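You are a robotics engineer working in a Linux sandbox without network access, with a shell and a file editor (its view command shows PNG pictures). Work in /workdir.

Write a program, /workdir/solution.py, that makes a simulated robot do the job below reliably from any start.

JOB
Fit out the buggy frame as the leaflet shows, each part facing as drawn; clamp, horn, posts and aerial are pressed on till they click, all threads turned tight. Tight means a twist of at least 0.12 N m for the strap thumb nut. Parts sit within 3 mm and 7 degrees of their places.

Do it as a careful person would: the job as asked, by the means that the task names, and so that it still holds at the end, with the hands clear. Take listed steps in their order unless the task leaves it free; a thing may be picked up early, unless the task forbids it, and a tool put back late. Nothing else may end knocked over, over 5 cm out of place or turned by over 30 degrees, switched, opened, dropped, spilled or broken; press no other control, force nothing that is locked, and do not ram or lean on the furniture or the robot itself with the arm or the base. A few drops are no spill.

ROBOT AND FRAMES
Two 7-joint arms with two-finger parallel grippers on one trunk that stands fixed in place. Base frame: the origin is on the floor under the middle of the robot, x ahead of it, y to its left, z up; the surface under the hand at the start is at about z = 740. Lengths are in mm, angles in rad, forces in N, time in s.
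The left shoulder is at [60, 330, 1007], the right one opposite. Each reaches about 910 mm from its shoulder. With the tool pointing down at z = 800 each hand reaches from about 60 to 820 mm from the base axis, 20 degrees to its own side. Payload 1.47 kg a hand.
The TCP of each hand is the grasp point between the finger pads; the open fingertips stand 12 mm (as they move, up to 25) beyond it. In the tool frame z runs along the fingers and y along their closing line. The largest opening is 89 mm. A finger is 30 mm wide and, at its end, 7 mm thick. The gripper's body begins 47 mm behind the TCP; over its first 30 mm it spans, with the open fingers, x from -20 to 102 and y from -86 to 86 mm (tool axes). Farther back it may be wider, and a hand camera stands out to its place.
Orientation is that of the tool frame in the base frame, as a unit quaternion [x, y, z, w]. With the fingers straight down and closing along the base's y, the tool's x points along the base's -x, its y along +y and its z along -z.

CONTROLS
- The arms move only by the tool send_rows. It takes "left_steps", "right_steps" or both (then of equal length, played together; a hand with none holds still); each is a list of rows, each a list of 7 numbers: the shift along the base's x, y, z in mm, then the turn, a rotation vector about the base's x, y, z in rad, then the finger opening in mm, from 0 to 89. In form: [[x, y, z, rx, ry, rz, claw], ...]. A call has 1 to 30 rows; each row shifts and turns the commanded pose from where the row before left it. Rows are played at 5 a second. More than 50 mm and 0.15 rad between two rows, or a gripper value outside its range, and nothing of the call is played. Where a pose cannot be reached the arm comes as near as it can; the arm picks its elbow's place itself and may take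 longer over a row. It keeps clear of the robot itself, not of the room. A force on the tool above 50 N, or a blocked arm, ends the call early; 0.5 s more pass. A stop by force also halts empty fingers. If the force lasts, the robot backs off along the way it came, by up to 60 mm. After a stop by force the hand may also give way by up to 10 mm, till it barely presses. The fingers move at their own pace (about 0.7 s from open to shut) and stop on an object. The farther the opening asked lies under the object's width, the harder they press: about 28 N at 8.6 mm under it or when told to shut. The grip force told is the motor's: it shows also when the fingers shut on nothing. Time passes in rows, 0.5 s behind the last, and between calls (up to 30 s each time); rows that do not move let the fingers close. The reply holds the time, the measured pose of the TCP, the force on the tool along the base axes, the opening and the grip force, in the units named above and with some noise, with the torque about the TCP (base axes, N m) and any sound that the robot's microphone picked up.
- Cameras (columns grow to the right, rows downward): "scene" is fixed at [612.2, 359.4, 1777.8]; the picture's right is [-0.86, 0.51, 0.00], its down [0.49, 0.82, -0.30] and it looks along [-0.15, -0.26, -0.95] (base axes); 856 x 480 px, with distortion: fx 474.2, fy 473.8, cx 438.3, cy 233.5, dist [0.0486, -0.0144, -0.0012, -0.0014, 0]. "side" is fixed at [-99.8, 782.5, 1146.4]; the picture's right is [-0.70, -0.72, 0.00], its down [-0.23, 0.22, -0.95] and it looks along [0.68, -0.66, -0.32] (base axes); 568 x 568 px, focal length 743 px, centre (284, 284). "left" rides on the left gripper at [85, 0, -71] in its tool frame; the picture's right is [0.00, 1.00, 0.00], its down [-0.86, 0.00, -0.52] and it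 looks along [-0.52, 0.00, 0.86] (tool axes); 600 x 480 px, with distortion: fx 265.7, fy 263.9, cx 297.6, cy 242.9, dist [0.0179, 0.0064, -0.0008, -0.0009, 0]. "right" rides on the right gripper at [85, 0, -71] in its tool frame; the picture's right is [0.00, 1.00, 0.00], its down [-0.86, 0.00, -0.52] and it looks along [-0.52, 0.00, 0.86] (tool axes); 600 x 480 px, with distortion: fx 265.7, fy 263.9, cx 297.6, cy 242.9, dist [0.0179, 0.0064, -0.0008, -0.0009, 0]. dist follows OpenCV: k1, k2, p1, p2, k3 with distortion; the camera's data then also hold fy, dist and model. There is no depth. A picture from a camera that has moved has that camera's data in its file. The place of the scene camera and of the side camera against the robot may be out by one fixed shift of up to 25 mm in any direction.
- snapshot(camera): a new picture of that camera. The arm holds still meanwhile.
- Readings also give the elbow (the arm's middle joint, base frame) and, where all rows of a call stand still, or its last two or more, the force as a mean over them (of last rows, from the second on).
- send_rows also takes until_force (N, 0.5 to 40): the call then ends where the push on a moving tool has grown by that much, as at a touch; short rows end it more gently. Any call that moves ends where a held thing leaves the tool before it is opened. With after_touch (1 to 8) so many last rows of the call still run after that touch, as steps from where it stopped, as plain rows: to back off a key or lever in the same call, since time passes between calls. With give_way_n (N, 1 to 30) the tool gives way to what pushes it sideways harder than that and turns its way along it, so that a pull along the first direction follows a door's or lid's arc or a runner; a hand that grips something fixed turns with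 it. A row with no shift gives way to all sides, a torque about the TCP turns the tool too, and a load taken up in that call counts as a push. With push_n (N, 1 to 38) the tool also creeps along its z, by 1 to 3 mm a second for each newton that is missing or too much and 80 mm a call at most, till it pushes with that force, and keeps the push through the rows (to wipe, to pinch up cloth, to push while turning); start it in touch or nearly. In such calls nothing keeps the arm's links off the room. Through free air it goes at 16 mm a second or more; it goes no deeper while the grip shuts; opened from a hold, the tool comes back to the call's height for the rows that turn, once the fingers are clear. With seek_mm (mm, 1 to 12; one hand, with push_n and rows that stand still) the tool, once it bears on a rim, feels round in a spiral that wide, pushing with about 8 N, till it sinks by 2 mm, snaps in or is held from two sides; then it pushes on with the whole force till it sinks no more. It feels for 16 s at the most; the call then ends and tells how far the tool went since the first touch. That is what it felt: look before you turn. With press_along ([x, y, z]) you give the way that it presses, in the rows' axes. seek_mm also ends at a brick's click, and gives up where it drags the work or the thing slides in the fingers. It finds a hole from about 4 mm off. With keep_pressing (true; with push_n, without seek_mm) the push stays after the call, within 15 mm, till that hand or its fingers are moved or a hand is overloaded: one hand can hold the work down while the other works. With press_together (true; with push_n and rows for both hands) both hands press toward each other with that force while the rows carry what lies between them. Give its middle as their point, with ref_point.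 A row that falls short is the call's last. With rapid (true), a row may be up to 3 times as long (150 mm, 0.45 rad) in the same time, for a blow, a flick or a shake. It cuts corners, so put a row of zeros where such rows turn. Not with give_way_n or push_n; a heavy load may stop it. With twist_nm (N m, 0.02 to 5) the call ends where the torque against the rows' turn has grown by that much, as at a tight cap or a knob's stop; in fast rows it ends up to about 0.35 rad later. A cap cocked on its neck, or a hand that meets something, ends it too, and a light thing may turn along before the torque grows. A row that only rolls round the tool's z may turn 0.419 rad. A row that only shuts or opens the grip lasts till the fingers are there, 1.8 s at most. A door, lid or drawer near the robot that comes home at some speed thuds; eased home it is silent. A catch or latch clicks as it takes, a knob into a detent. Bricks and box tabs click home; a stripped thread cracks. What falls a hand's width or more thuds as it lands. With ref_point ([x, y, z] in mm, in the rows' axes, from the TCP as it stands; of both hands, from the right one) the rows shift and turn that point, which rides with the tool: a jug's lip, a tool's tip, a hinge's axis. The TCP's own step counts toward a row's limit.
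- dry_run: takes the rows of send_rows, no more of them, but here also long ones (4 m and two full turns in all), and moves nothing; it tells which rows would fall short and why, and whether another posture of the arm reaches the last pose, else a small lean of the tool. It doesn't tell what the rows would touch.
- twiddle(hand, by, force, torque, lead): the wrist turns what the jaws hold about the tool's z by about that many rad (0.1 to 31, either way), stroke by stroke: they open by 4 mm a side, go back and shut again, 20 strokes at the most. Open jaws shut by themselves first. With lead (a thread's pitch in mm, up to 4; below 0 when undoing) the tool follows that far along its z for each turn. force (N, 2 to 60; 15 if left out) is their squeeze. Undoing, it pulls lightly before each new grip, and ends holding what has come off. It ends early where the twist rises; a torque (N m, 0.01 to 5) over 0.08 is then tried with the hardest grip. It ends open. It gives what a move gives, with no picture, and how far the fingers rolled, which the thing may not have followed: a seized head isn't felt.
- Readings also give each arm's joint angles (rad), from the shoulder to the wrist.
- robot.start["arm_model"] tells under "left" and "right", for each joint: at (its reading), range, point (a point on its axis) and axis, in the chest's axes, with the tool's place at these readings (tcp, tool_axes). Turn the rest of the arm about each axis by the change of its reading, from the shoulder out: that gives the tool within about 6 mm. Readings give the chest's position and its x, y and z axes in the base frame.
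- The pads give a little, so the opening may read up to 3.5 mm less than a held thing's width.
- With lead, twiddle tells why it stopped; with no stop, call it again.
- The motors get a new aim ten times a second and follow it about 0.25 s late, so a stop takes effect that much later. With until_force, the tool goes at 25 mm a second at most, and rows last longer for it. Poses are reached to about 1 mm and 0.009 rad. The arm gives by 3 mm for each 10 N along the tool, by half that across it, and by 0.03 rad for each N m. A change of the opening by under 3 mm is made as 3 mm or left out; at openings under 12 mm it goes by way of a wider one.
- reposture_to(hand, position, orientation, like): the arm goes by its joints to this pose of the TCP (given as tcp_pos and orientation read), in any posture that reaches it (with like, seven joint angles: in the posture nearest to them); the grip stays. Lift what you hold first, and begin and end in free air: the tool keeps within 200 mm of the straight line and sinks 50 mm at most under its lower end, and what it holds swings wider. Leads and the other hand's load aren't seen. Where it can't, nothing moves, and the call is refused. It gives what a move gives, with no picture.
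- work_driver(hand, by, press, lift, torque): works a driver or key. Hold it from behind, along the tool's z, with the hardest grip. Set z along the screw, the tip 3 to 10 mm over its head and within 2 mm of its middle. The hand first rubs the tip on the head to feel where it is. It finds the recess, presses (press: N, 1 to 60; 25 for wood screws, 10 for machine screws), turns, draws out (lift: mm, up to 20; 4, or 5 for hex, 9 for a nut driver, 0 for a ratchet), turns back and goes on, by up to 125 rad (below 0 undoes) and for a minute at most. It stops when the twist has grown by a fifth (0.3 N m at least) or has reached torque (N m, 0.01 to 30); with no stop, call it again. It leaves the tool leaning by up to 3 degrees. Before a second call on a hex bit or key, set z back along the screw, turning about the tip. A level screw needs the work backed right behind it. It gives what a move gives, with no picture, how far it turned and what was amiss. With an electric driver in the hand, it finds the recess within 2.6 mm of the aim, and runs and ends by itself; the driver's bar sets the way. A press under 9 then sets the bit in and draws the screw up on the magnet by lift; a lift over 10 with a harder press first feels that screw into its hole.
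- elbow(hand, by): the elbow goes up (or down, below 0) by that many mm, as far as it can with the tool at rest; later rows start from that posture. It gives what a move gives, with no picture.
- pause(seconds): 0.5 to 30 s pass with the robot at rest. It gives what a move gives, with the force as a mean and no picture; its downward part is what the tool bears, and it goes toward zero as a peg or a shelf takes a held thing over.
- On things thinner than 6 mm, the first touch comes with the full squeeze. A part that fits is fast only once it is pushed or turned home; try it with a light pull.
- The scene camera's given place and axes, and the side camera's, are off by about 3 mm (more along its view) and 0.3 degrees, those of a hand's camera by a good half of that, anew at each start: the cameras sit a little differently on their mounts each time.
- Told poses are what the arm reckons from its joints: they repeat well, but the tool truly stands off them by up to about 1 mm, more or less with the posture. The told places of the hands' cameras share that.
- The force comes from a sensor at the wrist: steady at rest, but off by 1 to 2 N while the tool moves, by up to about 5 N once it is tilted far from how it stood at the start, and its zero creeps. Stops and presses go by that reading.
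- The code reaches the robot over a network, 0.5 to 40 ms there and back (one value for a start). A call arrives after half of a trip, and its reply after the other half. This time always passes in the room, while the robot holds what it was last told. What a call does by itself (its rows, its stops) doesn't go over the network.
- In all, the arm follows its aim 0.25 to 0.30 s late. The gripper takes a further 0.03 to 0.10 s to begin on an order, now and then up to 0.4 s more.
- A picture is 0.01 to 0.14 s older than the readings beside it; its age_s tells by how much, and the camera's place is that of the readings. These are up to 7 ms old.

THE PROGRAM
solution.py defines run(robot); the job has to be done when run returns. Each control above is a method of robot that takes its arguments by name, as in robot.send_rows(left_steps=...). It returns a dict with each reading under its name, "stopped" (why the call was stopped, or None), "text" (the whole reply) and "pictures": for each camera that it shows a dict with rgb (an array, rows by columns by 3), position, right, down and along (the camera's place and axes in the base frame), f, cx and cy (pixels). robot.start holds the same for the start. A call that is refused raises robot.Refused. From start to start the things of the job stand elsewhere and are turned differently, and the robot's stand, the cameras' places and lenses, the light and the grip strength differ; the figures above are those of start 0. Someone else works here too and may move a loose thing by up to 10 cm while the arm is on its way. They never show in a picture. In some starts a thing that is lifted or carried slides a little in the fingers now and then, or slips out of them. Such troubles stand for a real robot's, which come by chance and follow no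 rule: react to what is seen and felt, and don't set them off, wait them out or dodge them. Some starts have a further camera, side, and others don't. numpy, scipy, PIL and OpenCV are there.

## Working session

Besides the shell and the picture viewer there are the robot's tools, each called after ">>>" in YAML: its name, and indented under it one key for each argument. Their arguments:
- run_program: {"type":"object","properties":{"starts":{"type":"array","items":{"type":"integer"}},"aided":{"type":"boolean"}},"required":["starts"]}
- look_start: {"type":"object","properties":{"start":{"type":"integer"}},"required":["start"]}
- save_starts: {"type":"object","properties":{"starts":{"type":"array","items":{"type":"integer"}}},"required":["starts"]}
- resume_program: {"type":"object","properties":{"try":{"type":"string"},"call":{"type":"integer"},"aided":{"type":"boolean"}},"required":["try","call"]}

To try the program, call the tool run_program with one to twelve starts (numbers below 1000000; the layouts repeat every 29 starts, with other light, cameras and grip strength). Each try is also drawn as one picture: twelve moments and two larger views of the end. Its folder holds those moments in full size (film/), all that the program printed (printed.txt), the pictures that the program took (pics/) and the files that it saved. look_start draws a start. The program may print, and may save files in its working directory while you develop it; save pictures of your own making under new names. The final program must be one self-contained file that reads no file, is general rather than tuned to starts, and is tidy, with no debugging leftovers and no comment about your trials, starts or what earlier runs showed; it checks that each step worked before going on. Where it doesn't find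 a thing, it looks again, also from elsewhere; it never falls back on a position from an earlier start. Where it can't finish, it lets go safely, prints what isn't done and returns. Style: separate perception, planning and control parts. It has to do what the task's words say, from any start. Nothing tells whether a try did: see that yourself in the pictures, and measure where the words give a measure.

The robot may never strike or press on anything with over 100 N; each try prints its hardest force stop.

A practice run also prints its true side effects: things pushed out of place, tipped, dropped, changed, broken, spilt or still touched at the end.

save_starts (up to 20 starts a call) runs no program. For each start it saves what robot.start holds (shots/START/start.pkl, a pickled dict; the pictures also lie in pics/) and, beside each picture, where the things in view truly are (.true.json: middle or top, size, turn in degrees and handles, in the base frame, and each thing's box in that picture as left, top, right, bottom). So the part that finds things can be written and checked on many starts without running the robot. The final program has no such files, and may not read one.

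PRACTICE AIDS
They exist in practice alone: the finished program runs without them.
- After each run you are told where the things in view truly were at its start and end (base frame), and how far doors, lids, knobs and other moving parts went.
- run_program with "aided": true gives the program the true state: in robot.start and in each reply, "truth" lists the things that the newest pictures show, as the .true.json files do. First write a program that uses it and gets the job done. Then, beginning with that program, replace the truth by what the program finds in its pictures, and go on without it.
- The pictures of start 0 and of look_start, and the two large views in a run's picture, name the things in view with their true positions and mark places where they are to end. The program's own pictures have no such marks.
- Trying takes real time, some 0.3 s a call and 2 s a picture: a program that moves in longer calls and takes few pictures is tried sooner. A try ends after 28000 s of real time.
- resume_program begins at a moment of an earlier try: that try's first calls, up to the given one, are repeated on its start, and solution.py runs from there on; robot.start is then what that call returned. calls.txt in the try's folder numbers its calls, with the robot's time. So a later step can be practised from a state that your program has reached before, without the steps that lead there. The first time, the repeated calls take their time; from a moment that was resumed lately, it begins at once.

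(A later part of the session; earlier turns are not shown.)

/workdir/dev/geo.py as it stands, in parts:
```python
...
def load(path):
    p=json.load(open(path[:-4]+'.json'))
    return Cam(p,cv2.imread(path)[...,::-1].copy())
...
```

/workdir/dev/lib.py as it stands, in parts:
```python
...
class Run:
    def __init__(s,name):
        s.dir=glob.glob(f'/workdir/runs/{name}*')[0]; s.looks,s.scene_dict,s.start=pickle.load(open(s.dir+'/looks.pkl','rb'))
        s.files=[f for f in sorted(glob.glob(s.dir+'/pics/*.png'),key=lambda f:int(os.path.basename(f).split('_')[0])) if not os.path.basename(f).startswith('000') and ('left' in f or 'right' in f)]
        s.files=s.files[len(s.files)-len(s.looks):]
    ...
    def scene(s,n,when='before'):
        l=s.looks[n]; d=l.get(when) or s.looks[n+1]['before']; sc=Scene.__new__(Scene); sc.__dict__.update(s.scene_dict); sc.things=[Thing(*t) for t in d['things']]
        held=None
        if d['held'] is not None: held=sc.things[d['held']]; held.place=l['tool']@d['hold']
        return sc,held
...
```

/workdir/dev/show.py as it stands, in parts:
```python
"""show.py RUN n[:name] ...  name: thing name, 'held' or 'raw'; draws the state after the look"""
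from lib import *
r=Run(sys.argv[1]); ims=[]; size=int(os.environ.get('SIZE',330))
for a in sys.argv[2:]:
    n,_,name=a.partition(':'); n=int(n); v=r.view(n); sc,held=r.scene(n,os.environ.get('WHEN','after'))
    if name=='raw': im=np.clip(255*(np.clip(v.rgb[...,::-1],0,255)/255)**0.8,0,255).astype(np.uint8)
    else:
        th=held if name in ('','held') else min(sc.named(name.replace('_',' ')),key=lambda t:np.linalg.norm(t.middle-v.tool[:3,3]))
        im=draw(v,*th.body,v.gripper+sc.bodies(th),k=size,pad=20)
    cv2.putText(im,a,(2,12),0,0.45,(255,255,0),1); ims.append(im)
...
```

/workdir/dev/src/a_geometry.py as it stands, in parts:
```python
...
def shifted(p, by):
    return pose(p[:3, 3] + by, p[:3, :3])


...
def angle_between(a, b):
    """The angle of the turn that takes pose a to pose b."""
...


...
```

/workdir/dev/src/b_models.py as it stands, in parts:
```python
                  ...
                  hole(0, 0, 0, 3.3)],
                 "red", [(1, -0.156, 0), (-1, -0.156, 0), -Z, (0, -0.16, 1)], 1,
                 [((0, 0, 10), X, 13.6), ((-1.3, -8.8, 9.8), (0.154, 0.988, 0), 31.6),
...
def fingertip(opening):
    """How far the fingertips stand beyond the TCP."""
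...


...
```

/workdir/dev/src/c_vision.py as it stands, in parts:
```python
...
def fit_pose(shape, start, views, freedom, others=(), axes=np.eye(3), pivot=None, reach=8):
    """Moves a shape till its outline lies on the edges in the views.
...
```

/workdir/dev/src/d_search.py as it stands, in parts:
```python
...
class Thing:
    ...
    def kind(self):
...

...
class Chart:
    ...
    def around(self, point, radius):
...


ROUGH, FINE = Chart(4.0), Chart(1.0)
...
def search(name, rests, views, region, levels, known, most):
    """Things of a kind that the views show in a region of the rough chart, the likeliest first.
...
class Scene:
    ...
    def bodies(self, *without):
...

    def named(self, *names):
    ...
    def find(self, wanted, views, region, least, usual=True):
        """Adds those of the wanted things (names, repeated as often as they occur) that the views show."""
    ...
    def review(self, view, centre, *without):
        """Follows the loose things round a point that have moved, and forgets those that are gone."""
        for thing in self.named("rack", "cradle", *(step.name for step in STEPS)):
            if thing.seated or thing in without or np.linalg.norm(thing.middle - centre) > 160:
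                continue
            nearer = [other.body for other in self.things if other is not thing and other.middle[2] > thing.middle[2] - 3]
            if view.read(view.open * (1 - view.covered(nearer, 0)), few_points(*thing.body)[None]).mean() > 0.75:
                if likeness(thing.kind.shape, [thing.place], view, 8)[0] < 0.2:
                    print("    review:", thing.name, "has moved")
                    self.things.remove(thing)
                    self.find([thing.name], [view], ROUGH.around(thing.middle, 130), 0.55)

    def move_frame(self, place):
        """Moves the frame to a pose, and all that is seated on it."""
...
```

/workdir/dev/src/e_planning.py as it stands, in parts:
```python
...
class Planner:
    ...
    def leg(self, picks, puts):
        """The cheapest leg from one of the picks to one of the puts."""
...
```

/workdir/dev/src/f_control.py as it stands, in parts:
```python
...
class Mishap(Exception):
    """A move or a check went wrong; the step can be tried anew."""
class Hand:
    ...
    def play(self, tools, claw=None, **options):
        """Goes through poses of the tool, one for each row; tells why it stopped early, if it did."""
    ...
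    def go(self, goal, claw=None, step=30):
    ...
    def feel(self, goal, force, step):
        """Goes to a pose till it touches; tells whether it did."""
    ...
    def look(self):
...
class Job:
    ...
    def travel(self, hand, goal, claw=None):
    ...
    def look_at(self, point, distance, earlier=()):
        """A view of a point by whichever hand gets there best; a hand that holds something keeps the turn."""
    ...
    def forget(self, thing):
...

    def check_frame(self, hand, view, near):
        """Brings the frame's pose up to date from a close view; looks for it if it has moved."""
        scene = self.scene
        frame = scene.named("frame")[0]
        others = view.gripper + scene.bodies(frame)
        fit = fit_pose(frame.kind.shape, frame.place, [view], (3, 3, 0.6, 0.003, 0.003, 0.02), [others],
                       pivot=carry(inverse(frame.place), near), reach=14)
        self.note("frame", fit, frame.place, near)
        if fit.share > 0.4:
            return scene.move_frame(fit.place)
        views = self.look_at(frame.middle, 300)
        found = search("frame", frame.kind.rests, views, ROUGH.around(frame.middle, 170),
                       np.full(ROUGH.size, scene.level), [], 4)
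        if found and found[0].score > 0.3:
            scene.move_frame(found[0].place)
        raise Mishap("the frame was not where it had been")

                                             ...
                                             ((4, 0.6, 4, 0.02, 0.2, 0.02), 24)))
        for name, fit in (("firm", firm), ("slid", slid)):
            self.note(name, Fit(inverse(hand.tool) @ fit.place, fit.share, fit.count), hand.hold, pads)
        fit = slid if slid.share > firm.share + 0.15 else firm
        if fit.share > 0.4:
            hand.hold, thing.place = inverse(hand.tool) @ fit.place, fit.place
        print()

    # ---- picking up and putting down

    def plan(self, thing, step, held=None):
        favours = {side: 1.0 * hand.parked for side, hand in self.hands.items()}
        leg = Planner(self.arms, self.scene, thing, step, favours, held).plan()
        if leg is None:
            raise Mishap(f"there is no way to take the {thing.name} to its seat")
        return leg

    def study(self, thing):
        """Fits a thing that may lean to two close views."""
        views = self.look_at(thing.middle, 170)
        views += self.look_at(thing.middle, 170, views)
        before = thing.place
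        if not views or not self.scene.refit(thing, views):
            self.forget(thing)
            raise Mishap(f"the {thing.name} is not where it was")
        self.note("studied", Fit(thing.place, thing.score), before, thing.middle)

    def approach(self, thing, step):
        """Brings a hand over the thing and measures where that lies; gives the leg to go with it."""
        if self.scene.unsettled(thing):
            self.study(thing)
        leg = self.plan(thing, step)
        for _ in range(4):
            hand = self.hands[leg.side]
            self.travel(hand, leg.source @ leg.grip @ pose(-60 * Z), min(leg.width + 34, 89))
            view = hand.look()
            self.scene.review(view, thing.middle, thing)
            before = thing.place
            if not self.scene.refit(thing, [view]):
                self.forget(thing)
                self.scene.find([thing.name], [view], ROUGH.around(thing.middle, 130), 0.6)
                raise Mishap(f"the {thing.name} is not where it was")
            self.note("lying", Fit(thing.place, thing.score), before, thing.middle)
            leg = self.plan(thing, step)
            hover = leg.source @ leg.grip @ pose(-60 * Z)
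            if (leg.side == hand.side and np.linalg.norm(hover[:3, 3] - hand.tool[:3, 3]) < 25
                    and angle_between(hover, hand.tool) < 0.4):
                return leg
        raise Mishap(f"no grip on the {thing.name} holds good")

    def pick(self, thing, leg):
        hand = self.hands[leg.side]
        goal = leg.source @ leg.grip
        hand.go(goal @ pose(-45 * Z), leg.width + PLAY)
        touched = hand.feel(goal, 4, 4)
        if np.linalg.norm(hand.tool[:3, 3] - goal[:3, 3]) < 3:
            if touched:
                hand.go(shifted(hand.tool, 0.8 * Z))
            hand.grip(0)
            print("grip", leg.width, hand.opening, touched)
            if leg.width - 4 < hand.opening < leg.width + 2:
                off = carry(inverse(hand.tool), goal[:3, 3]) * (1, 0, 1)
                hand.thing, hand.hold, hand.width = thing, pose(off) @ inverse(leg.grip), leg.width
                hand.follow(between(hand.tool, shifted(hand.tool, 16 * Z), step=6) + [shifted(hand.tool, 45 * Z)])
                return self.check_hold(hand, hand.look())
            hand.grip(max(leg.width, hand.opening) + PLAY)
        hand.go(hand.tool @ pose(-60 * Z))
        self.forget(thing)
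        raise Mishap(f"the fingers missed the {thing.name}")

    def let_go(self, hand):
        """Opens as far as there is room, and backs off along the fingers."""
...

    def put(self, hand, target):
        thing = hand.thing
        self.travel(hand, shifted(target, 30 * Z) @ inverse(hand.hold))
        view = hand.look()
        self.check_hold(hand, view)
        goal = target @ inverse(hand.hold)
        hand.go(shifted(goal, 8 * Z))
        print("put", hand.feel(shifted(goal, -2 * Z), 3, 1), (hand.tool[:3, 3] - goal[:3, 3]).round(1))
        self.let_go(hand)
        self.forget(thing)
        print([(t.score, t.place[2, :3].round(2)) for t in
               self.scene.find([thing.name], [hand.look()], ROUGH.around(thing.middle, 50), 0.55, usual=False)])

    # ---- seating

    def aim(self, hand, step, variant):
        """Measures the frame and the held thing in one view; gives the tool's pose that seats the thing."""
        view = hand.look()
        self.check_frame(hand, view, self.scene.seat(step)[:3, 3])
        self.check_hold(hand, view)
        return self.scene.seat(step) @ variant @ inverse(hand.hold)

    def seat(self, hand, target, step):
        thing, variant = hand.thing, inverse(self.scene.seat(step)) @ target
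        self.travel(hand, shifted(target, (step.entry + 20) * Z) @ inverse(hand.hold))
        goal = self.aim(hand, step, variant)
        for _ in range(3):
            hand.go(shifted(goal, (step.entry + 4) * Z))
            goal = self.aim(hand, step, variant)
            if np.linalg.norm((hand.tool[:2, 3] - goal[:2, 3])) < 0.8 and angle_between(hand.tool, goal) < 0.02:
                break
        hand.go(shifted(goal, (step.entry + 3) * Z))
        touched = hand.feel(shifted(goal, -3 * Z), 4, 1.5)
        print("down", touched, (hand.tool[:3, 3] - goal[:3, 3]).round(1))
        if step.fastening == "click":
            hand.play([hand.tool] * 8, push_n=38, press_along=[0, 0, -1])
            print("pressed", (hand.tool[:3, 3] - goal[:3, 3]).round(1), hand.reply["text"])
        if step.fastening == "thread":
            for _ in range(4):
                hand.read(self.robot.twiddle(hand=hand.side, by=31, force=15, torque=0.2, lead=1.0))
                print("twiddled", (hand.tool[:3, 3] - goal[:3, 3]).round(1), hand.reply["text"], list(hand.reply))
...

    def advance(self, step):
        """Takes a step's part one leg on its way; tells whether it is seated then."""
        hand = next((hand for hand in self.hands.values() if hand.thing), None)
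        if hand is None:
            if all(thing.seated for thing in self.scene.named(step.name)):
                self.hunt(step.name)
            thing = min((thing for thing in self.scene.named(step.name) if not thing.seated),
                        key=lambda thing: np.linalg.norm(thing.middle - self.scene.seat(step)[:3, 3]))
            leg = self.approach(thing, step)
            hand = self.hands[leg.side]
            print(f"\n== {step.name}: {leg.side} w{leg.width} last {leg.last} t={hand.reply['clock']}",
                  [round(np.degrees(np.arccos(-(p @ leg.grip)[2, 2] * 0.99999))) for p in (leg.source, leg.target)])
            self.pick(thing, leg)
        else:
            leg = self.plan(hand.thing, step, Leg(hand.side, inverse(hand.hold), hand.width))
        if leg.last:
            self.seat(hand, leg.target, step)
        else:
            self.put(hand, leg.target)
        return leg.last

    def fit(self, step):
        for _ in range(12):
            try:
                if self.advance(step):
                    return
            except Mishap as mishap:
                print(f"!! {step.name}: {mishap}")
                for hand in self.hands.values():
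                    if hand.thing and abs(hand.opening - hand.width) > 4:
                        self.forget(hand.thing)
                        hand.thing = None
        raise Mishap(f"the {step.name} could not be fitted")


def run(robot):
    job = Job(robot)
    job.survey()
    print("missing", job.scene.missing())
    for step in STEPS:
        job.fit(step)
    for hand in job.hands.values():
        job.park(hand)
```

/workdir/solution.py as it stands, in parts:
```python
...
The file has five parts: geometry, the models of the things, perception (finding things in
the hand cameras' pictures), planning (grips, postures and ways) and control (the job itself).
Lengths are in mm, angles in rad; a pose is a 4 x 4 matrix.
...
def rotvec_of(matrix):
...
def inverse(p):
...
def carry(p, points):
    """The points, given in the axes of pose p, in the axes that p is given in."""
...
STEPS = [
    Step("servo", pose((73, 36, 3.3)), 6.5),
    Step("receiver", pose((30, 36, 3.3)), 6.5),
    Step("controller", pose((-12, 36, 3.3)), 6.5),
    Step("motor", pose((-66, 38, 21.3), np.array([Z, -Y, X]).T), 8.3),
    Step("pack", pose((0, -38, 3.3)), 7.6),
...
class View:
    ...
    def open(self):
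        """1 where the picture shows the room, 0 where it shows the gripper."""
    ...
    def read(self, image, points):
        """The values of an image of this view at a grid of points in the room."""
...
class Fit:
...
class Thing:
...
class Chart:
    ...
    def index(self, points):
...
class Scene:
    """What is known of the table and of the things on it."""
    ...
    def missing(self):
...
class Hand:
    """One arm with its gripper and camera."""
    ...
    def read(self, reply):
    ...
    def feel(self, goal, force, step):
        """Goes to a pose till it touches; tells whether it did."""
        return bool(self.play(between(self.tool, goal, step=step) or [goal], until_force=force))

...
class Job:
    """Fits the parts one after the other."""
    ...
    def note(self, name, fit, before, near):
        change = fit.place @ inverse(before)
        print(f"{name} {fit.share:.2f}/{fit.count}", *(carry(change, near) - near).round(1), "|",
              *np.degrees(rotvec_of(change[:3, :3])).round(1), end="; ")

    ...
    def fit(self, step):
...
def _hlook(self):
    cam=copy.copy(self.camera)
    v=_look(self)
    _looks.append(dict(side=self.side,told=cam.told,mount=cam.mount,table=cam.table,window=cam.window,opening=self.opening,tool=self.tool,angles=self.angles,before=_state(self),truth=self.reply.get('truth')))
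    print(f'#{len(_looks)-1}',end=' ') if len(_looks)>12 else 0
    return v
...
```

```bash
cd /workdir; python3 - <<'E'
import json,glob
names=set()
for f in glob.glob('shots/*/pics/000_*.true.json'):
    d=json.load(open(f))
    for t in d['things']: names.add(t['name'])
print(names); print({k:v for k,v in d.items() if k!='things'}); print(d['things'][0])
import pickle
L,sc,st=pickle.load(open('runs/015_start0/looks.pkl','rb'))
print([k for k in st]); print(st.get('text','')[:300])
E
cat > dev/hook.py <<'E'


# ---- dev hook (not part of the final program)
import pickle as _pk, traceback as _tb, time as _time, builtins as _b
np.set_printoptions(suppress=True,linewidth=200)
_looks=[]; _job=[]; _log=open('log.txt','w'); _calls=[0]
def note(*a,end='\n'): _b.print(*a,end=end,file=_log,flush=True)
def print(*a,**k): note(*a); _b.print(*a,**k)
def note_fit(name,fit,before,near):
    change=fit.place@inverse(before)
    note(f"{name} {fit.share:.2f}/{fit.count}",*(carry(change,near)-near).round(1),"|",*np.degrees(rotvec_of(change[:3,:3])).round(1),end="; ")
class _Counting:
    def __init__(s,robot,start): s._r=robot; s.start=start; s.Refused=robot.Refused
    def __getattr__(s,name):
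        f=getattr(s._r,name)
        def g(**k):
            _calls[0]+=1
            r=f(**k)
            if r.get('stopped') and 'until_force' not in k: note(f'[call {_calls[0]} {name} stopped: {r["stopped"]}]')
            return r
        return g
def _state(hand):
    sc=_job[0].scene
    return dict(things=[(t.name,t.place.copy(),t.score,t.seated) for t in sc.things] if sc else [],
                held=sc.things.index(hand.thing) if hand.thing else None,hold=None if hand.hold is None else hand.hold.copy())
_look=Hand.look
def _hlook(self):
    cam=copy.copy(self.camera)
    v=_look(self)
    _looks.append(dict(side=self.side,mount=cam.mount,table=cam.table,window=cam.window,opening=self.opening,tool=self.tool,angles=self.angles,before=_state(self),truth=self.reply.get('truth')))
    note(f'#{len(_looks)-1}',end=' ')
    return v
Hand.look=_hlook
_play=Hand.play
def _hplay(self,*a,**k):
    if _looks and 'after' not in _looks[-1]: _looks[-1]['after']=_state(_job[0].hands[_looks[-1]['side']])
    return _play(self,*a,**k)
Hand.play=_hplay
def _scene_dict(sc): return {k:v for k,v in sc.__dict__.items() if k!='things'} if sc else None
def _plain(r): return {k:v for k,v in r.items() if k!='pictures'}
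_init=Job.__init__
_saved=_pk.load(open(RESUME,'rb')) if RESUME else None
def _jinit(self,robot):
    _init(self,_Counting(robot,_saved['start'] if _saved else robot.start)); _job.append(self)
Job.__init__=_jinit
def _checkpoint(job,label):
    hands={s:dict(cam=h.camera.__dict__,reply=_plain(h.reply),parked=h.parked,claw=h.claw) for s,h in job.hands.items()}
    _pk.dump(dict(start=_plain(job.robot.start),calls=_calls[0],scene=_scene_dict(job.scene),hands=hands,done=_done,
                  things=[(t.name,t.place,t.score,t.seated) for t in job.scene.things]),open(f'state{label}.pkl','wb'))
    note(f'<<state{label} call {_calls[0]} clock {max(h.reply["clock"] for h in job.hands.values())} real {_time.time()-_t0:.0f} cpu {_time.process_time():.0f}>>')
_done=[]; _t0=_time.time()
_survey=Job.survey
def _hsurvey(self):
    if not _saved:
        _survey(self); note('missing',self.scene.missing()); return _checkpoint(self,'S')
    _calls[0]=_saved['calls']; _done.extend(_saved['done'])
    self.scene=Scene.__new__(Scene); self.scene.__dict__.update(_saved['scene']); self.scene.things=[Thing(*t) for t in _saved['things']]
    for s,h in self.hands.items():
        d=_saved['hands'][s]; h.camera.__dict__.update(d['cam']); h.read(d['reply']); h.parked,h.claw=d['parked'],d['claw']
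Job.survey=_hsurvey
_fit=Job.fit
def _hfit(self,step):
    i=[k for k,s in enumerate(STEPS) if s is step][0]
    if i in _done or (ONLY is not None and i not in ONLY): return
    _fit(self,step); _done.append(i); _checkpoint(self,i)
Job.fit=_hfit
_run=run
def run(robot):
    try: _run(robot)
    except Exception: print(_tb.format_exc()[-900:])
    finally:
        if _looks and 'after' not in _looks[-1]: _looks[-1]['after']=_state(_job[0].hands[_looks[-1]['side']])
        _pk.dump((_looks,_scene_dict(_job[0].scene),_plain(_job[0].robot.start)),open('looks.pkl','wb'))
E
cat > dev/build.sh <<'E'
# build.sh            -> final program (lines marked "# DEV" are left out)
# build.sh dev [RESUME [ONLY]] -> with the hook
cd /workdir
if [ -z "$1" ]; then cat dev/src/*.py | grep -v '# DEV$' > solution.py
else cat dev/src/*.py > solution.py
  R=None; [ -n "$2" ] && [ "$2" != "-" ] && R="'/workdir/runs/$2.pkl'"
  printf '\n\nRESUME=%s\nONLY=%s\n' "$R" "${3:-None}" >> solution.py; cat dev/hook.py >> solution.py; [ -n "$EXTRA" ] && cat dev/$EXTRA >> solution.py
fi
python3 -c "import ast;ast.parse(open('/workdir/solution.py').read())"; wc -l solution.py
E
cat >> dev/lib.py <<'E'
def note(*a,end='\n'):
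    if os.environ.get('NOTE'): print(*a,end=end)
def note_fit(name,fit,before,near):
    change=fit.place@inverse(before)
    print(f"{name} {fit.share:.2f}/{fit.count}",*(carry(change,near)-near).round(1),"|",*np.degrees(rotvec_of(change[:3,:3])).round(1),end="; ")
E
python3 - <<'E'
import cv2,numpy as np
ims=[cv2.imread(f'/workdir/out/{n}.png') for n in ('leafb3','leafb5','leafb6','leafb8','leafb9')]
print([i.shape for i in ims])
E
```

```text
{'servo horn', 'motor clamp', 'speed controller', 'drive pack', 'buggy motor', 'short red damper stay', 'pack strap', 'tall blue damper stay', 'strap thumb nut', 'buffer brace', 'front buffer', 'receiver', 'steering servo', 'body post'}
{'time_s': 0.0}
{'name': 'buggy motor', 'centre': [718.0, 223.0, 758.0], 'size': [63.0, 36.0, 36.0], 'yaw': 142.0, 'tilt': 0, 'foot_top_z': [740.0, 776.0], 'box': [360, 277, 397, 311]}
['stopped', 'text', 'clock', 'left_tcp_pos', 'left_orientation', 'left_contact_force', 'left_torque', 'left_opening', 'left_grasp_force', 'left_joint angles', 'left_elbow', 'right_tcp_pos', 'right_orientation', 'right_contact_force', 'right_torque', 'right_opening', 'right_grasp_force', 'right_joint angles', 'right_elbow', 'chest position', 'chest axes', 'truth', 'arm_model']
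clock: 0.0
left_tcp_pos: [456.1, 277.7, 992.2]
left_orientation: [0.0, 1.0, 0.0, 0.0]
left_contact_force: [0.0, 0.0, 0.0]
left_torque: [0.0, 0.0, 0.0]
left_opening: 88.8
left_grasp_force: 0.1
left_joint angles: [1.251, -0.478, -0.963, 2.21, -0.412, 1.246, -2.658]
left_elbow: [67.1, 446.0, 1281.0]
ri
[(490, 931, 3), (490, 931, 3), (490, 931, 3), (490, 931, 3), (490, 931, 3)]
```

```bash
cd /workdir; python3 - <<'E'
import re
p='dev/src/f_control.py'; s=open(p).read()
a=s.index('    def check_frame'); b=s.index('    # ---- picking up')
s=s[:a]+'''    def check_frame(self, view, near, play):
        """Brings the frame's pose up to date from a close view; tells whether that shows it."""
        frame = self.scene.named("frame")[0]
        fit = fit_pose(frame.kind.shape, frame.place, [view], play * np.array([1, 1, 0.2, 0.001, 0.001, 0.006]),
                       [view.gripper + self.scene.bodies(frame)], pivot=carry(inverse(frame.place), near),
                       reach=int(3 + 4 * play))
        note_fit("frame", fit, frame.place, near)  # DEV
        if fit.share > 0.35:
            self.scene.move_frame(fit.place)
        return fit.share > 0.35

    def find_frame(self):
        """Looks for the frame from high above."""
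        frame = self.scene.named("frame")[0]
        found = search("frame", frame.kind.rests, self.look_at(frame.middle, 300), ROUGH.around(frame.middle, 170),
                       np.full(ROUGH.size, self.scene.level), [], 4)
        if found and found[0].score > 0.3:
            self.scene.move_frame(found[0].place)

    def check_hold(self, hand, view):
        """Measures how the held thing lies in the fingers; its depth is kept unless it clearly slid."""
        thing, pads = hand.thing, (fingertip(hand.opening) - 6) * Z
        firm, slid = (fit_pose(thing.kind.shape, thing.place, [view], freedom, [view.gripper + self.scene.bodies(thing)],
                               hand.tool[:3, :3], carry(inverse(hand.hold), pads), reach)
                      for freedom, reach in (((1.5, 0.6, 0.15, 0.012, 0.05, 0.015), 10),
                                             ((4, 0.6, 4, 0.02, 0.2, 0.02), 24)))
        [note_fit(n, Fit(inverse(hand.tool) @ f.place, f.share, f.count), hand.hold, pads) for n, f in (("firm", firm), ("slid", slid))]; note()  # DEV
        fit = slid if slid.share > firm.share + 0.15 else firm
        if fit.share > 0.4:
            hand.hold, thing.place = inverse(hand.tool) @ fit.place, fit.place

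'''+s[b:]
s=s.replace('''        self.note("studied", Fit(thing.place, thing.score), before, thing.middle)''','''        note_fit("studied", Fit(thing.place, thing.score), before, thing.middle)  # DEV''')
s=s.replace('''            self.note("lying", Fit(thing.place, thing.score), before, thing.middle)''','''            note_fit("lying", Fit(thing.place, thing.score), before, thing.middle)  # DEV''')
s=s.replace('''before = thing.place\n''','''before = thing.place  # DEV\n''')
s=s.replace('''            print("grip", leg.width, hand.opening, touched)''','''            note("grip", leg.width, hand.opening, touched)  # DEV''')
a=s.index('    def put(self'); b=s.index('    def advance')
s=s[:a]+'''    def put(self, hand, target):
        thing = hand.thing
        self.travel(hand, shifted(target, 30 * Z) @ inverse(hand.hold))
        self.check_hold(hand, hand.look())
        goal = target @ inverse(hand.hold)
        hand.go(shifted(goal, 8 * Z))
        touched = hand.feel(shifted(goal, -2 * Z), 3, 1)
        note("put", touched, (hand.tool[:3, 3] - goal[:3, 3]).round(1))  # DEV
        self.let_go(hand)
        self.forget(thing)
        views = [hand.look()]
        views += self.look_at(thing.middle, 170, views)
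        views += self.look_at(thing.middle, 170, views)
        found = self.scene.find([thing.name], views, ROUGH.around(thing.middle, 50), 0.55, usual=False)
        note([(t.score, t.place[2, :3].round(2)) for t in found])  # DEV

    # ---- seating

    def aim(self, hand, step, variant, play):
        """Measures the frame and the held thing in one view; gives the tool's pose that seats the thing."""
        view = hand.look()
        if not self.check_frame(view, self.scene.seat(step)[:3, 3], play) and play > 1:
            self.find_frame()
            raise Mishap("the frame was not where it had been")
        self.check_hold(hand, view)
        return self.scene.seat(step) @ variant @ inverse(hand.hold)

    def seat(self, hand, target, step):
        thing, variant = hand.thing, inverse(self.scene.seat(step)) @ target
        self.travel(hand, shifted(target, (step.entry + 25) * Z) @ inverse(hand.hold))
        goal = self.aim(hand, step, variant, 3)
        for _ in range(3):
            hand.go(shifted(goal, (step.entry + 4) * Z))
            goal = self.aim(hand, step, variant, 0.5)
            if np.linalg.norm((hand.tool[:2, 3] - goal[:2, 3])) < 0.8 and angle_between(hand.tool, goal) < 0.02:
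                break
        hand.go(shifted(goal, (step.entry + 3) * Z))
        touched = hand.feel(shifted(goal, -3 * Z), 4, 1.5)
        note("down", touched, (hand.tool[:3, 3] - goal[:3, 3]).round(1), hand.reply[hand.side + "_contact_force"])  # DEV
        if hand.tool[2, 3] - goal[2, 3] > 0.6 * step.entry and step.fastening != "thread":
            hand.play([hand.tool] * 4, push_n=10, seek_mm=4, press_along=[0, 0, -1])
            note("sought", (hand.tool[:3, 3] - goal[:3, 3]).round(1), list(hand.reply), brief(hand.reply))  # DEV
        if step.fastening == "click":
            hand.play([hand.tool] * 8, push_n=38, press_along=[0, 0, -1])
            note("pressed", (hand.tool[:3, 3] - goal[:3, 3]).round(1), hand.reply[hand.side + "_contact_force"], list(hand.reply), brief(hand.reply))  # DEV
        if step.fastening == "thread":
            for _ in range(4):
                hand.read(self.robot.twiddle(hand=hand.side, by=31, force=15, torque=0.2, lead=1.0))
                note("twiddled", (hand.tool[:3, 3] - goal[:3, 3]).round(1), list(hand.reply), brief(hand.reply))  # DEV
                if hand.reply["stopped"]:
                    break
        self.let_go(hand)
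        thing.seated = True
        view = hand.look()
        self.check_frame(view, goal[:3, 3], 1)
        fit = fit_pose(thing.kind.shape, self.scene.seat(step), [view], (1.5, 1.5, 0.5, 0.02, 0.02, 0.05),
                       [view.gripper + self.scene.bodies(thing)])
        note_fit("seated", fit, self.scene.seat(step), goal[:3, 3]); note()  # DEV
        thing.place = fit.place

'''+s[b:]
a=s.index('            print(f"\\n== {step'); b=s.index('            self.pick(thing, leg)')
s=s[:a]+'''            note(f"\\n== {step.name}: {leg.side} w{leg.width} last {leg.last} t={hand.reply['clock']}", [round(np.degrees(np.arccos(-(p @ leg.grip)[2, 2] * 0.99999))) for p in (leg.source, leg.target)])  # DEV\n'''+s[b:]
s=s.replace('''    print("missing", job.scene.missing())\n''','')
s=s.replace('for _ in range(12):\n            try','for _ in range(6):\n            try')
open(p,'w').write(s)
p='dev/src/b_models.py'; s=open(p).read()
s=s.replace('''[(1, -0.156, 0), (-1, -0.156, 0), -Z, (0, -0.16, 1)]''','''[(1, -0.156, 0), (-1, -0.156, 0), -Z, (0, -0.4, -0.917), (0, -0.16, 1)]''')
open(p,'w').write(s)
p='dev/src/d_search.py'; s=open(p).read()
s=s.replace('''print("    review:", thing.name, "has moved")''','''note("    review:", thing.name, "has moved")  # DEV''')
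open(p,'w').write(s)
p='dev/hook.py'; s=open(p).read()
s=s.replace('class _Counting','''def brief(r): return ' / '.join(l for l in r['text'].split('\\n') if not l.startswith(('left_','right_','chest','clock','truth')))[:500]
class _Counting''')
open(p,'w').write(s)
E
bash dev/build.sh dev
```

```text
1815 solution.py
```

>>> run_program:
  starts: [0]
  aided: true

```text
start 0: the program ran to its end; ended at 569 s after 297 calls; force stops 1, the hardest at 52 N; side effects: none; picture: runs/016_start0/film.png
truly, at the start (base frame, mm): buggy motor middle [557.0, 420.0, 758.0], turned 94.0 degrees; speed controller middle [462.0, 416.0, 751.0], turned 44.0 degrees; receiver middle [356.0, 371.0, 749.0], turned -46.0 degrees; steering servo middle [397.0, -137.0, 762.0], turned -110.0 degrees; drive pack middle [393.0, 224.0, 751.0], turned 168.0 degrees; pack strap middle [453.0, 13.0, 749.0], turned -92.0 degrees; front buffer middle [470.0, 301.0, 749.0], turned -86.0 degrees; buffer brace middle [355.0, 111.0, 748.0], turned 163.0 degrees; short red damper stay middle [636.0, -145.0, 767.0], turned -87.0 degrees; tall blue damper stay middle [639.0, -201.0, 774.0], turned -87.0 degrees; motor clamp middle [740.0, 376.0, 748.0], turned 102.0 degrees; strap thumb nut middle [361.0, 15.0, 746.0], turned 72.0 degrees; body post middle [524.0, -149.0, 778.0], turned -87.0 degrees; strap thumb nut middle [771.0, -178.0, 746.0], turned -18.0 degrees; body post middle [527.0, -209.0, 778.0], turned -87.0 degrees; servo horn middle [397.0, -30.0, 746.0], turned 104.0 degrees
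truly, at the end (base frame, mm): buggy motor middle [619.0, 188.0, 762.0], turned -89.0 degrees; speed controller middle [617.0, 127.0, 755.0], turned -89.0 degrees; receiver middle [618.0, 85.0, 753.0], turned -89.0 degrees; steering servo middle [619.0, 43.0, 766.0], turned -89.0 degrees; drive pack middle [544.0, 114.0, 755.0], turned 91.0 degrees; pack strap middle [453.0, 13.0, 749.0], turned -92.0 degrees; front buffer middle [470.0, 301.0, 749.0], turned -86.0 degrees; buffer brace middle [355.0, 111.0, 748.0], turned 163.0 degrees; short red damper stay middle [636.0, -145.0, 767.0], turned -87.0 degrees; tall blue damper stay middle [639.0, -201.0, 774.0], turned -87.0 degrees; motor clamp middle [619.0, 181.0, 767.0], turned 91.0 degrees; strap thumb nut middle [361.0, 15.0, 746.0], turned 72.0 degrees; body post middle [524.0, -149.0, 778.0], turned -87.0 degrees; strap thumb nut middle [771.0, -178.0, 746.0], turned -18.0 degrees; body post middle [527.0, -209.0, 778.0], turned -87.0 degrees; servo horn middle [611.0, 32.0, 792.0], turned -89.0 degrees
!! motor: no grip on the motor holds good
!! motor: the left hand fell short
!! clamp: the left hand fell short
!! clamp: the clamp is not where it was
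!! clamp: the clamp is not where it was
!! clamp: the clamp is not found
!! clamp: the clamp is not where it was
!! clamp: the clamp is not found
Traceback (most recent call last):
  File "solution.py", line 1811, in run
    try: _run(robot)
         ~~~~^^^^^^^
  File "solution.py", line 1735, in run
    job.fit(step)
    ~~~~~~~^^^^^^
  File "solution.py", line 1807, in _hfit
    _fit(self,step); _done.append(i); _checkpoint(self,i)
    ~~~~^^^^^^^^^^^
  File "solution.py", line 1728, in fit
    raise Mishap(f"the {step.name} could not be fitted")
<run_path>.Mishap: the clamp could not be fitted
```

```bash
cd /workdir; cut -c1-420 runs/016_start0/log.txt
```

```text
#0 #1 #2 #3 #4 #5 #6 #7 #8 #9 #10 #11 missing []
<<stateS call 31 clock 55.4 real 65 cpu 31>>
#12 lying 0.65/0 -0.5 1.8 -0.1 | -0.0 0.0 0.2; 
== servo: right w20 last True t=90.6 [0, 0]
grip 20 20.0 False
#13 firm 0.83/109 -0.1 -0.0 0.1 | -0.2 1.1 0.1; slid 0.84/109 -0.3 0.0 0.2 | -0.3 1.0 0.1; 
#14 frame 0.78/396 0.4 -0.4 0.1 | 0.1 -0.1 0.0; firm 0.69/83 -0.0 -0.1 -0.0 | 0.4 -0.1 0.0; slid 0.65/83 0.0 -0.1 -0.3 | 0.5 -0.6 0.1; 
#15 frame 0.74/328 -0.1 -0.2 0.0 | -0.0 0.0 0.1; firm 0.59/112 0.2 0.0 0.0 | -0.2 0.5 0.2; slid 0.58/113 0.2 0.0 -0.0 | -0.2 0.5 0.2; 
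down True [ 0.3 -0.1  0.7] [-0.2, 0.0, 0.4]
#16 frame 0.76/530 0.2 0.1 0.1 | -0.0 0.0 -0.1; seated 0.66/77 0.2 0.6 -0.2 | -1.5 0.3 0.4; 
<<state0 call 48 clock 109.2 real 97 cpu 32>>
#17 lying 0.81/0 -0.9 -1.1 -0.1 | -0.0 -0.0 -2.0; 
== receiver: left w30 last True t=122.2 [0, 0]
grip 30 30.0 False
#18 firm 0.78/148 -0.0 -0.1 0.1 | 0.3 -2.3 -0.2; slid 0.82/148 -1.2 -0.1 1.5 | -0.3 -1.3 -0.5; 
#19 frame 0.62/736 -0.7 -1.3 -0.3 | -0.1 -0.1 -0.1; firm 0.69/140 0.1 -0.0 0.1 | -0.1 1.1 0.0; slid 0.83/133 -1.8 0.0 2.3 | -0.1 3.3 0.1; 
#20 frame 0.54/678 -0.2 -0.2 0.1 | -0.0 0.0 0.1; firm 0.74/125 0.1 0.1 0.0 | -0.1 0.5 0.1; slid 0.78/134 -1.3 -0.0 1.3 | -0.2 -0.2 -0.2; 
down True [0.4 0.1 0.4] [-0.1, 0.1, 0.5]
#21 frame 0.67/803 0.3 0.3 -0.1 | 0.0 -0.0 -0.0; seated 0.99/150 0.3 -0.3 -0.0 | 0.6 0.1 0.0; 
<<state1 call 66 clock 140.2 real 119 cpu 33>>
#22 lying 0.65/0 0.6 -0.4 -0.1 | -0.0 -0.0 0.1; 
== controller: left w32 last True t=144.4 [0, 0]
grip 32 31.8 False
#23 firm 0.75/331 -0.8 -0.1 0.1 | 0.1 -0.9 0.2; slid 0.78/330 -1.7 -0.1 1.5 | -0.0 0.6 0.1; 
#24 frame 0.81/557 -0.1 1.2 -0.0 | 0.1 0.1 -0.0; firm 0.75/314 -0.1 0.1 0.1 | 0.1 0.1 -0.3; slid 0.74/311 -0.9 0.1 1.4 | 0.2 0.6 -0.2; 
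#25 frame 0.65/511 -0.3 -0.1 0.1 | -0.0 0.0 0.0; firm 0.77/307 0.2 0.0 0.2 | -0.1 1.9 0.1; slid 0.75/309 -0.6 -0.0 1.2 | -0.0 1.0 0.1; 
#26 frame 0.70/491 0.4 0.0 0.0 | 0.0 0.0 -0.1; firm 0.74/310 -0.2 -0.0 0.1 | 0.2 0.8 -0.0; slid 0.73/311 -0.9 0.0 1.0 | -0.2 -1.1 0.0; 
down True [ 0.5 -0.1  0.7] [-0.6, -0.1, 0.0]
#27 frame 0.79/713 0.2 0.1 -0.1 | -0.0 -0.0 -0.0; seated 0.85/272 0.2 0.0 -0.2 | -0.2 -0.2 0.2; 
<<state2 call 85 clock 165.2 real 140 cpu 35>>
#28 lying 0.58/0 -0.8 -0.7 -0.1 | -0.0 -0.0 2.9; #29 lying 0.51/0 -0.8 0.6 -0.1 | -0.0 -0.0 -0.7; #30 lying 0.54/0 0.9 -0.2 -0.1 | -0.0 -0.0 0.9; #31 lying 0.49/0 -1.0 0.1 -0.1 | -0.0 -0.0 -1.9; !! motor: no grip on the motor holds good
#32 lying 0.54/0 0.6 -0.3 -0.1 | -0.0 -0.0 1.2; 
== motor: left w36 last True t=195.9 [0, 0]
grip 36 35.9 False
#33 firm 0.41/133 -0.3 0.1 0.0 | 0.0 -1.1 0.1; slid 0.54/130 -1.1 -0.0 1.2 | -0.0 -0.3 0.3; 
#34 frame 0.81/625 -0.4 0.2 -0.1 | 0.0 -0.0 0.0; firm 0.49/126 0.1 -0.2 0.0 | -0.0 0.1 0.4; slid 0.62/125 -0.6 -0.0 1.1 | 0.0 0.9 0.0; 
#35 frame 0.75/633 -0.1 0.2 0.0 | 0.0 0.0 0.1; firm 0.48/122 0.6 0.1 0.0 | -0.0 1.1 -0.2; slid 0.72/127 -0.7 0.1 1.0 | -0.0 0.5 -0.2; 
#36 frame 0.77/615 -0.1 -0.3 0.0 | -0.0 0.0 -0.1; firm 0.70/128 0.0 0.0 0.0 | -0.0 0.1 -0.1; slid 0.70/128 0.0 0.0 0.0 | -0.0 0.1 -0.1; 
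down True [0.4 0.3 6. ] [-0.3, 0.1, -1.2]
sought [ 1.1 -0.5 -1.2] ['stopped', 'text', 'clock', 'left_tcp_pos', 'left_orientation', 'left_contact_force', 'left_mean force', 'left_torque', 'left_opening', 'left_grasp_force', 'left_joint angles', 'left_elbow', 'right_tcp_pos', 'right_orientation', 'right_contact_force', 'right_mean force', 'right_torque', 'right_opening', 'right_grasp_force', 'right_joint angles', 'right_elbow', "left joints allow a turn about 
!! motor: the left hand fell short
#37 #38 studied 0.68/0 3.7 -1.1 0.3 | -0.0 0.0 0.4; #39 lying 0.56/0 -0.6 -1.1 0.1 | 0.0 0.0 -0.2; #40 lying 0.76/0 0.2 1.7 0.2 | 0.0 -0.0 0.2; 
== motor: left w36 last True t=254.7 [0, 0]
grip 36 35.1 False
#41 firm 0.88/93 -0.3 -0.1 0.1 | 0.0 -0.2 0.2; slid 0.90/93 -0.5 -0.1 0.3 | -0.0 -0.2 0.1; 
#42 frame 0.81/624 2.5 -1.8 0.0 | 0.0 -0.0 -0.1; firm 0.85/93 -0.0 0.2 0.1 | -0.0 0.0 -0.2; slid 0.88/93 -0.2 0.2 0.2 | -0.1 0.0 -0.3; 
#43 frame 0.76/613 0.1 -0.1 -0.0 | 0.0 -0.0 0.0; firm 0.92/91 -0.1 -0.0 -0.0 | 0.0 -0.2 0.1; slid 0.91/91 -0.1 -0.0 -0.0 | 0.0 -0.2 0.1; 
down True [ 0.7  0.3 -0.8] [-0.2, -0.1, 0.4]
#44 frame 0.87/735 -0.1 0.1 0.1 | 0.0 0.0 -0.0; seated 0.90/126 0.8 -0.8 -0.1 | -0.3 0.0 -0.1; 
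<<state3 call 135 clock 271.4 real 223 cpu 39>>
#45 lying 0.76/0 -0.7 -0.3 -0.1 | 0.0 0.0 -0.0; 
== pack: left w46 last True t=274.7 [0, 0]
grip 46 45.9 False
#46 firm 0.75/471 -0.2 -0.0 0.1 | -0.2 -0.4 -0.1; slid 0.78/471 -0.3 -0.1 0.4 | -0.3 -0.6 -0.2; 
#47 frame 0.61/315 0.1 -0.5 0.8 | 0.1 -0.0 0.1; firm 0.78/427 -0.0 -0.0 0.0 | 0.1 0.0 0.0; slid 0.85/418 -0.2 0.1 0.4 | 0.2 -0.2 0.2; 
#48 frame 0.57/341 0.2 0.2 -0.0 | 0.0 0.0 0.0; firm 0.66/407 0.1 0.0 -0.1 | 0.0 0.1 0.0; slid 0.76/393 -0.3 0.1 0.5 | 0.1 -0.4 0.1; 
down True [-0.  -0.1 -0.1] [-0.6, 0.1, -1.9]
#49 frame 0.74/508 -0.3 -0.2 -0.2 | -0.0 0.0 -0.1; seated 0.94/384 0.4 0.0 -0.3 | 0.2 -0.1 -0.2; 
<<state4 call 151 clock 293.3 real 242 cpu 40>>
#50 lying 0.77/0 -0.9 0.5 -0.1 | 0.0 0.0 -0.3; 
== horn: left w31.6 last False t=297.6 [0, 67]
grip 31.6 31.8 False
#51 firm 0.59/99 0.1 0.1 0.0 | -0.0 1.6 0.2; slid 0.72/94 -0.8 -0.0 2.3 | 0.2 -4.8 -0.2; 
#52 firm 0.61/96 -0.3 0.1 0.0 | -0.1 1.1 0.2; slid 0.73/94 -1.1 -0.1 2.3 | 0.2 -5.6 -0.2; 
put True [ 0.5  0.1 -0.7]
#53 #54 #55 [(np.float64(0.7111178687564619), array([0.  , 0.4 , 0.92]))]
#56 lying 0.64/0 -1.5 0.0 0.0 | 0.0 -0.0 -2.2; 
== horn: left w13.6 last True t=334.1 [24, 0]
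grip 13.6 14.4 False
#57 firm 0.48/77 -0.1 -1.3 -0.0 | -0.1 0.6 -1.3; slid 0.55/71 3.2 -0.8 -2.2 | -0.6 6.9 -1.8; 
#58 frame 0.64/557 0.9 -0.4 -0.1 | 0.1 0.0 0.2; firm 0.45/77 -0.0 0.1 0.0 | -0.0 -0.4 -0.3; slid 0.45/77 -0.1 0.2 -0.0 | -0.1 -0.6 -0.5; 
#59 frame 0.62/553 -0.0 -0.1 0.0 | -0.0 0.0 -0.1; firm 0.42/76 0.1 -0.0 0.0 | -0.0 0.2 -0.1; slid 0.43/77 0.1 0.0 0.0 | -0.0 0.1 -0.3; 
down True [0.5 0.7 6.1] [-0.9, 0.0, 0.7]
sought [ 0.9 -0.4  6. ] ['stopped', 'text', 'clock', 'left_tcp_pos', 'left_orientation', 'left_contact_force', 'left_mean force', 'left_torque', 'left_opening', 'left_grasp_force', 'left_joint angles', 'left_elbow', 'right_tcp_pos', 'right_orientation', 'right_contact_force', 'right_mean force', 'right_torque', 'right_opening', 'right_grasp_force', 'right_joint angles', 'right_elbow', "left joints allow a turn about 
[call 186 send_rows stopped: stopped in row 4 (left hand): the force on the tool passed its limit at 52 N (the readings are from after the stop); the commanded pose is now the measured one]
pressed [ 1.6 -0.9 -4.5] [-0.1, -0.6, 1.3] ['stopped', 'text', 'clock', 'left_tcp_pos', 'left_orientation', 'left_contact_force', 'left_mean force', 'left_torque', 'left_opening', 'left_grasp_force', 'left_joint angles', 'left_elbow', 'right_tcp_pos', 'right_orientation', 'right_contact_force', 'right_mean force', 'right_torque', 'right_opening', 'right_grasp_force', 'right_joint angles', 'right_elbow', "left joints 
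#60 frame 0.65/575 -0.1 0.2 -0.1 | 0.0 -0.0 -0.0; seated 0.37/90 0.9 0.2 0.0 | -0.3 0.2 -1.4; 
<<state5 call 189 clock 371.5 real 315 cpu 44>>
#61 lying 0.85/0 -0.4 -2.4 -0.3 | 0.0 -0.0 0.5; #62 lying 0.69/0 -0.2 1.1 0.0 | 0.0 0.0 0.2; 
== clamp: left w59.6 last True t=387.4 [60, 30]
grip 59.6 59.9 False
#63 firm 0.74/212 0.4 0.0 -0.0 | -0.1 -3.1 0.2; slid 0.73/213 0.5 0.0 -0.2 | -0.1 -3.2 0.2; 
#64 frame 0.68/242 -0.6 -1.0 -0.2 | -0.1 0.0 -0.0; firm 0.68/203 -0.5 -0.1 -0.0 | -0.1 0.8 -0.1; slid 0.66/199 -0.7 -0.1 -0.2 | -0.2 2.1 -0.3; 
#65 frame 0.66/134 0.2 0.3 -0.0 | -0.0 0.0 -0.2; firm 0.70/169 0.3 -0.0 0.0 | 0.2 -0.6 -0.1; slid 0.71/169 0.3 0.0 0.2 | 0.2 -1.2 0.1; 
#66 frame 0.61/147 -0.0 -0.1 0.0 | 0.0 -0.0 -0.0; firm 0.72/172 -0.0 0.0 0.0 | 0.2 0.2 0.0; slid 0.71/171 0.2 0.1 0.2 | 0.3 -0.8 0.2; 
down True [-0.1 -0.2  1.2] [0.6, -0.2, 1.1]
pressed [ 1.9  0.4 -9.5] [-14.2, 3.5, 38.0] ['stopped', 'text', 'clock', 'left_tcp_pos', 'left_orientation', 'left_contact_force', 'left_mean force', 'left_torque', 'left_opening', 'left_grasp_force', 'left_joint angles', 'left_elbow', 'right_tcp_pos', 'right_orientation', 'right_contact_force', 'right_mean force', 'right_torque', 'right_opening', 'right_grasp_force', 'right_joint angles', 'right_elbow', "left joints
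!! clamp: the left hand fell short
#67 #68 !! clamp: the clamp is not where it was
#69 #70 #71 #72 #73 #74 #75 #76 !! clamp: the clamp is not where it was
#77 #78 #79 #80 #81 #82     review: nut has moved
#83 #84 #85 #86 #87 #88 #89 #90 !! clamp: the clamp is not found
#91 #92 #93 !! clamp: the clamp is not where it was
#94 #95 #96 #97 #98 #99 #100 #101 #102 #103 #104 #105 #106 #107 !! clamp: the clamp is not found
Traceback (most recent call last):
  File "solution.py", line 1811, in run
    try: _run(robot)
         ~~~~^^^^^^^
  File "solution.py", line 1735, in run
    job.fit(step)
    ~~~~~~~^^^^^^
  File "solution.py", line 1807, in _hfit
    _fit(self,step); _done.append(i); _checkpoint(self,i)
    ~~~~^^^^^^^^^^^
  File "solution.py", line 1728, in fit
    raise Mishap(f"the {step.name} could not be fitted")
<run_path>.Mishap: the clamp could not be fitted
```

View /workdir/runs/016_start0/film.png

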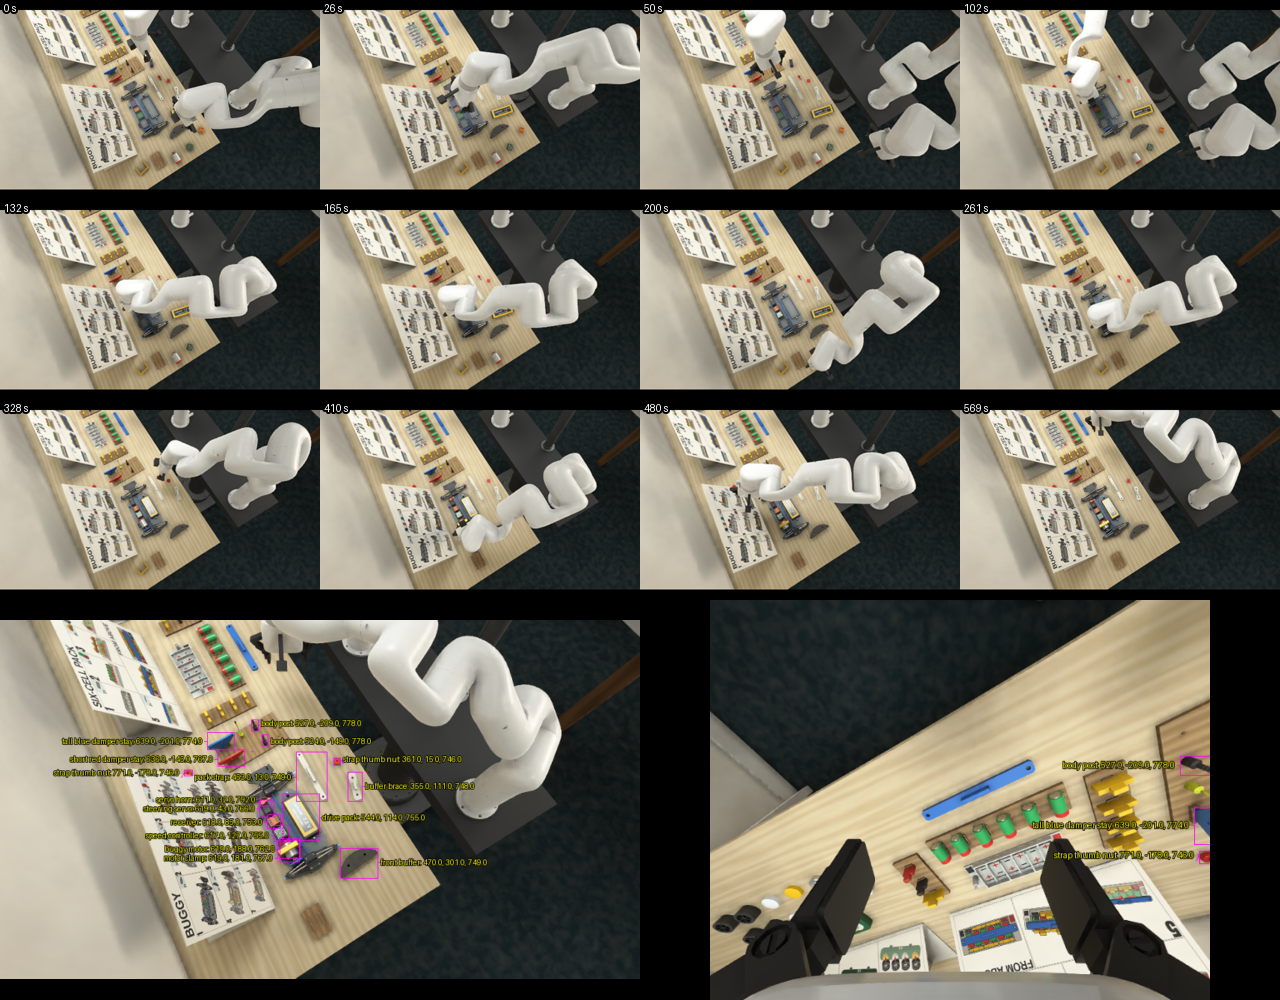

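```bash
cd /workdir; grep -E '^(sought|pressed)' runs/016_start0/log.txt | sed -E "s/'stopped'.*'right_elbow',//" | cut -c1-1100; sed -n '183,192p' runs/016_start0/calls.txt; SIZE=420 COLS=3 python3 dev/show.py 016 29:motor 32:motor 36:held 57:held 59:held 60:horn
```

```text
sought [ 1.1 -0.5 -1.2] [ "left joints allow a turn about the tool's z of", 'the left tool went since the first touch', 'chest position', 'chest axes', 'truth', 'pictures'] left joints allow a turn about the tool's z of: [2.269, -4.887] / the left tool went since the first touch: [0.2, -0.8, -0.6]
sought [ 0.9 -0.4  6. ] [ "left joints allow a turn about the tool's z of", 'the left tool went since the first touch', 'chest position', 'chest axes', 'truth', 'pictures'] left joints allow a turn about the tool's z of: [0.698, -6.109] / the left tool went since the first touch: [-0.8, -0.4, -0.3]
pressed [ 1.6 -0.9 -4.5] [-0.1, -0.6, 1.3] [ "left joints allow a turn about the tool's z of", 'chest position', 'chest axes', 'stops so far', 'stopped in row 4 (left hand)', 'truth', 'pictures'] left joints allow a turn about the tool's z of: [0.698, -6.109] / stops so far: 1, the hardest at 52 N / stopped in row 4 (left hand): the force on the tool passed its limit at 52 N (the readings are from after the stop); the commanded pose is now the measured one
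pressed [ 1.9  0.4 -9.5] [-14.2, 3.5, 38.0] [ "left joints allow a turn about the tool's z of", 'chest position', 'chest axes', 'heard', 'stops so far', 'truth', 'pictures'] left joints allow a turn about the tool's z of: [5.236, -2.094] / heard: snap / stops so far: 1, the hardest at 52 N
183 348.6 s send_rows
184 350.3 s send_rows
185 367.4 s send_rows
186 368.8 s send_rows
187 369.9 s send_rows
188 371.5 s send_rows
189 371.5 s snapshot
190 378.4 s send_rows
191 381.3 s send_rows
192 381.4 s snapshot
```

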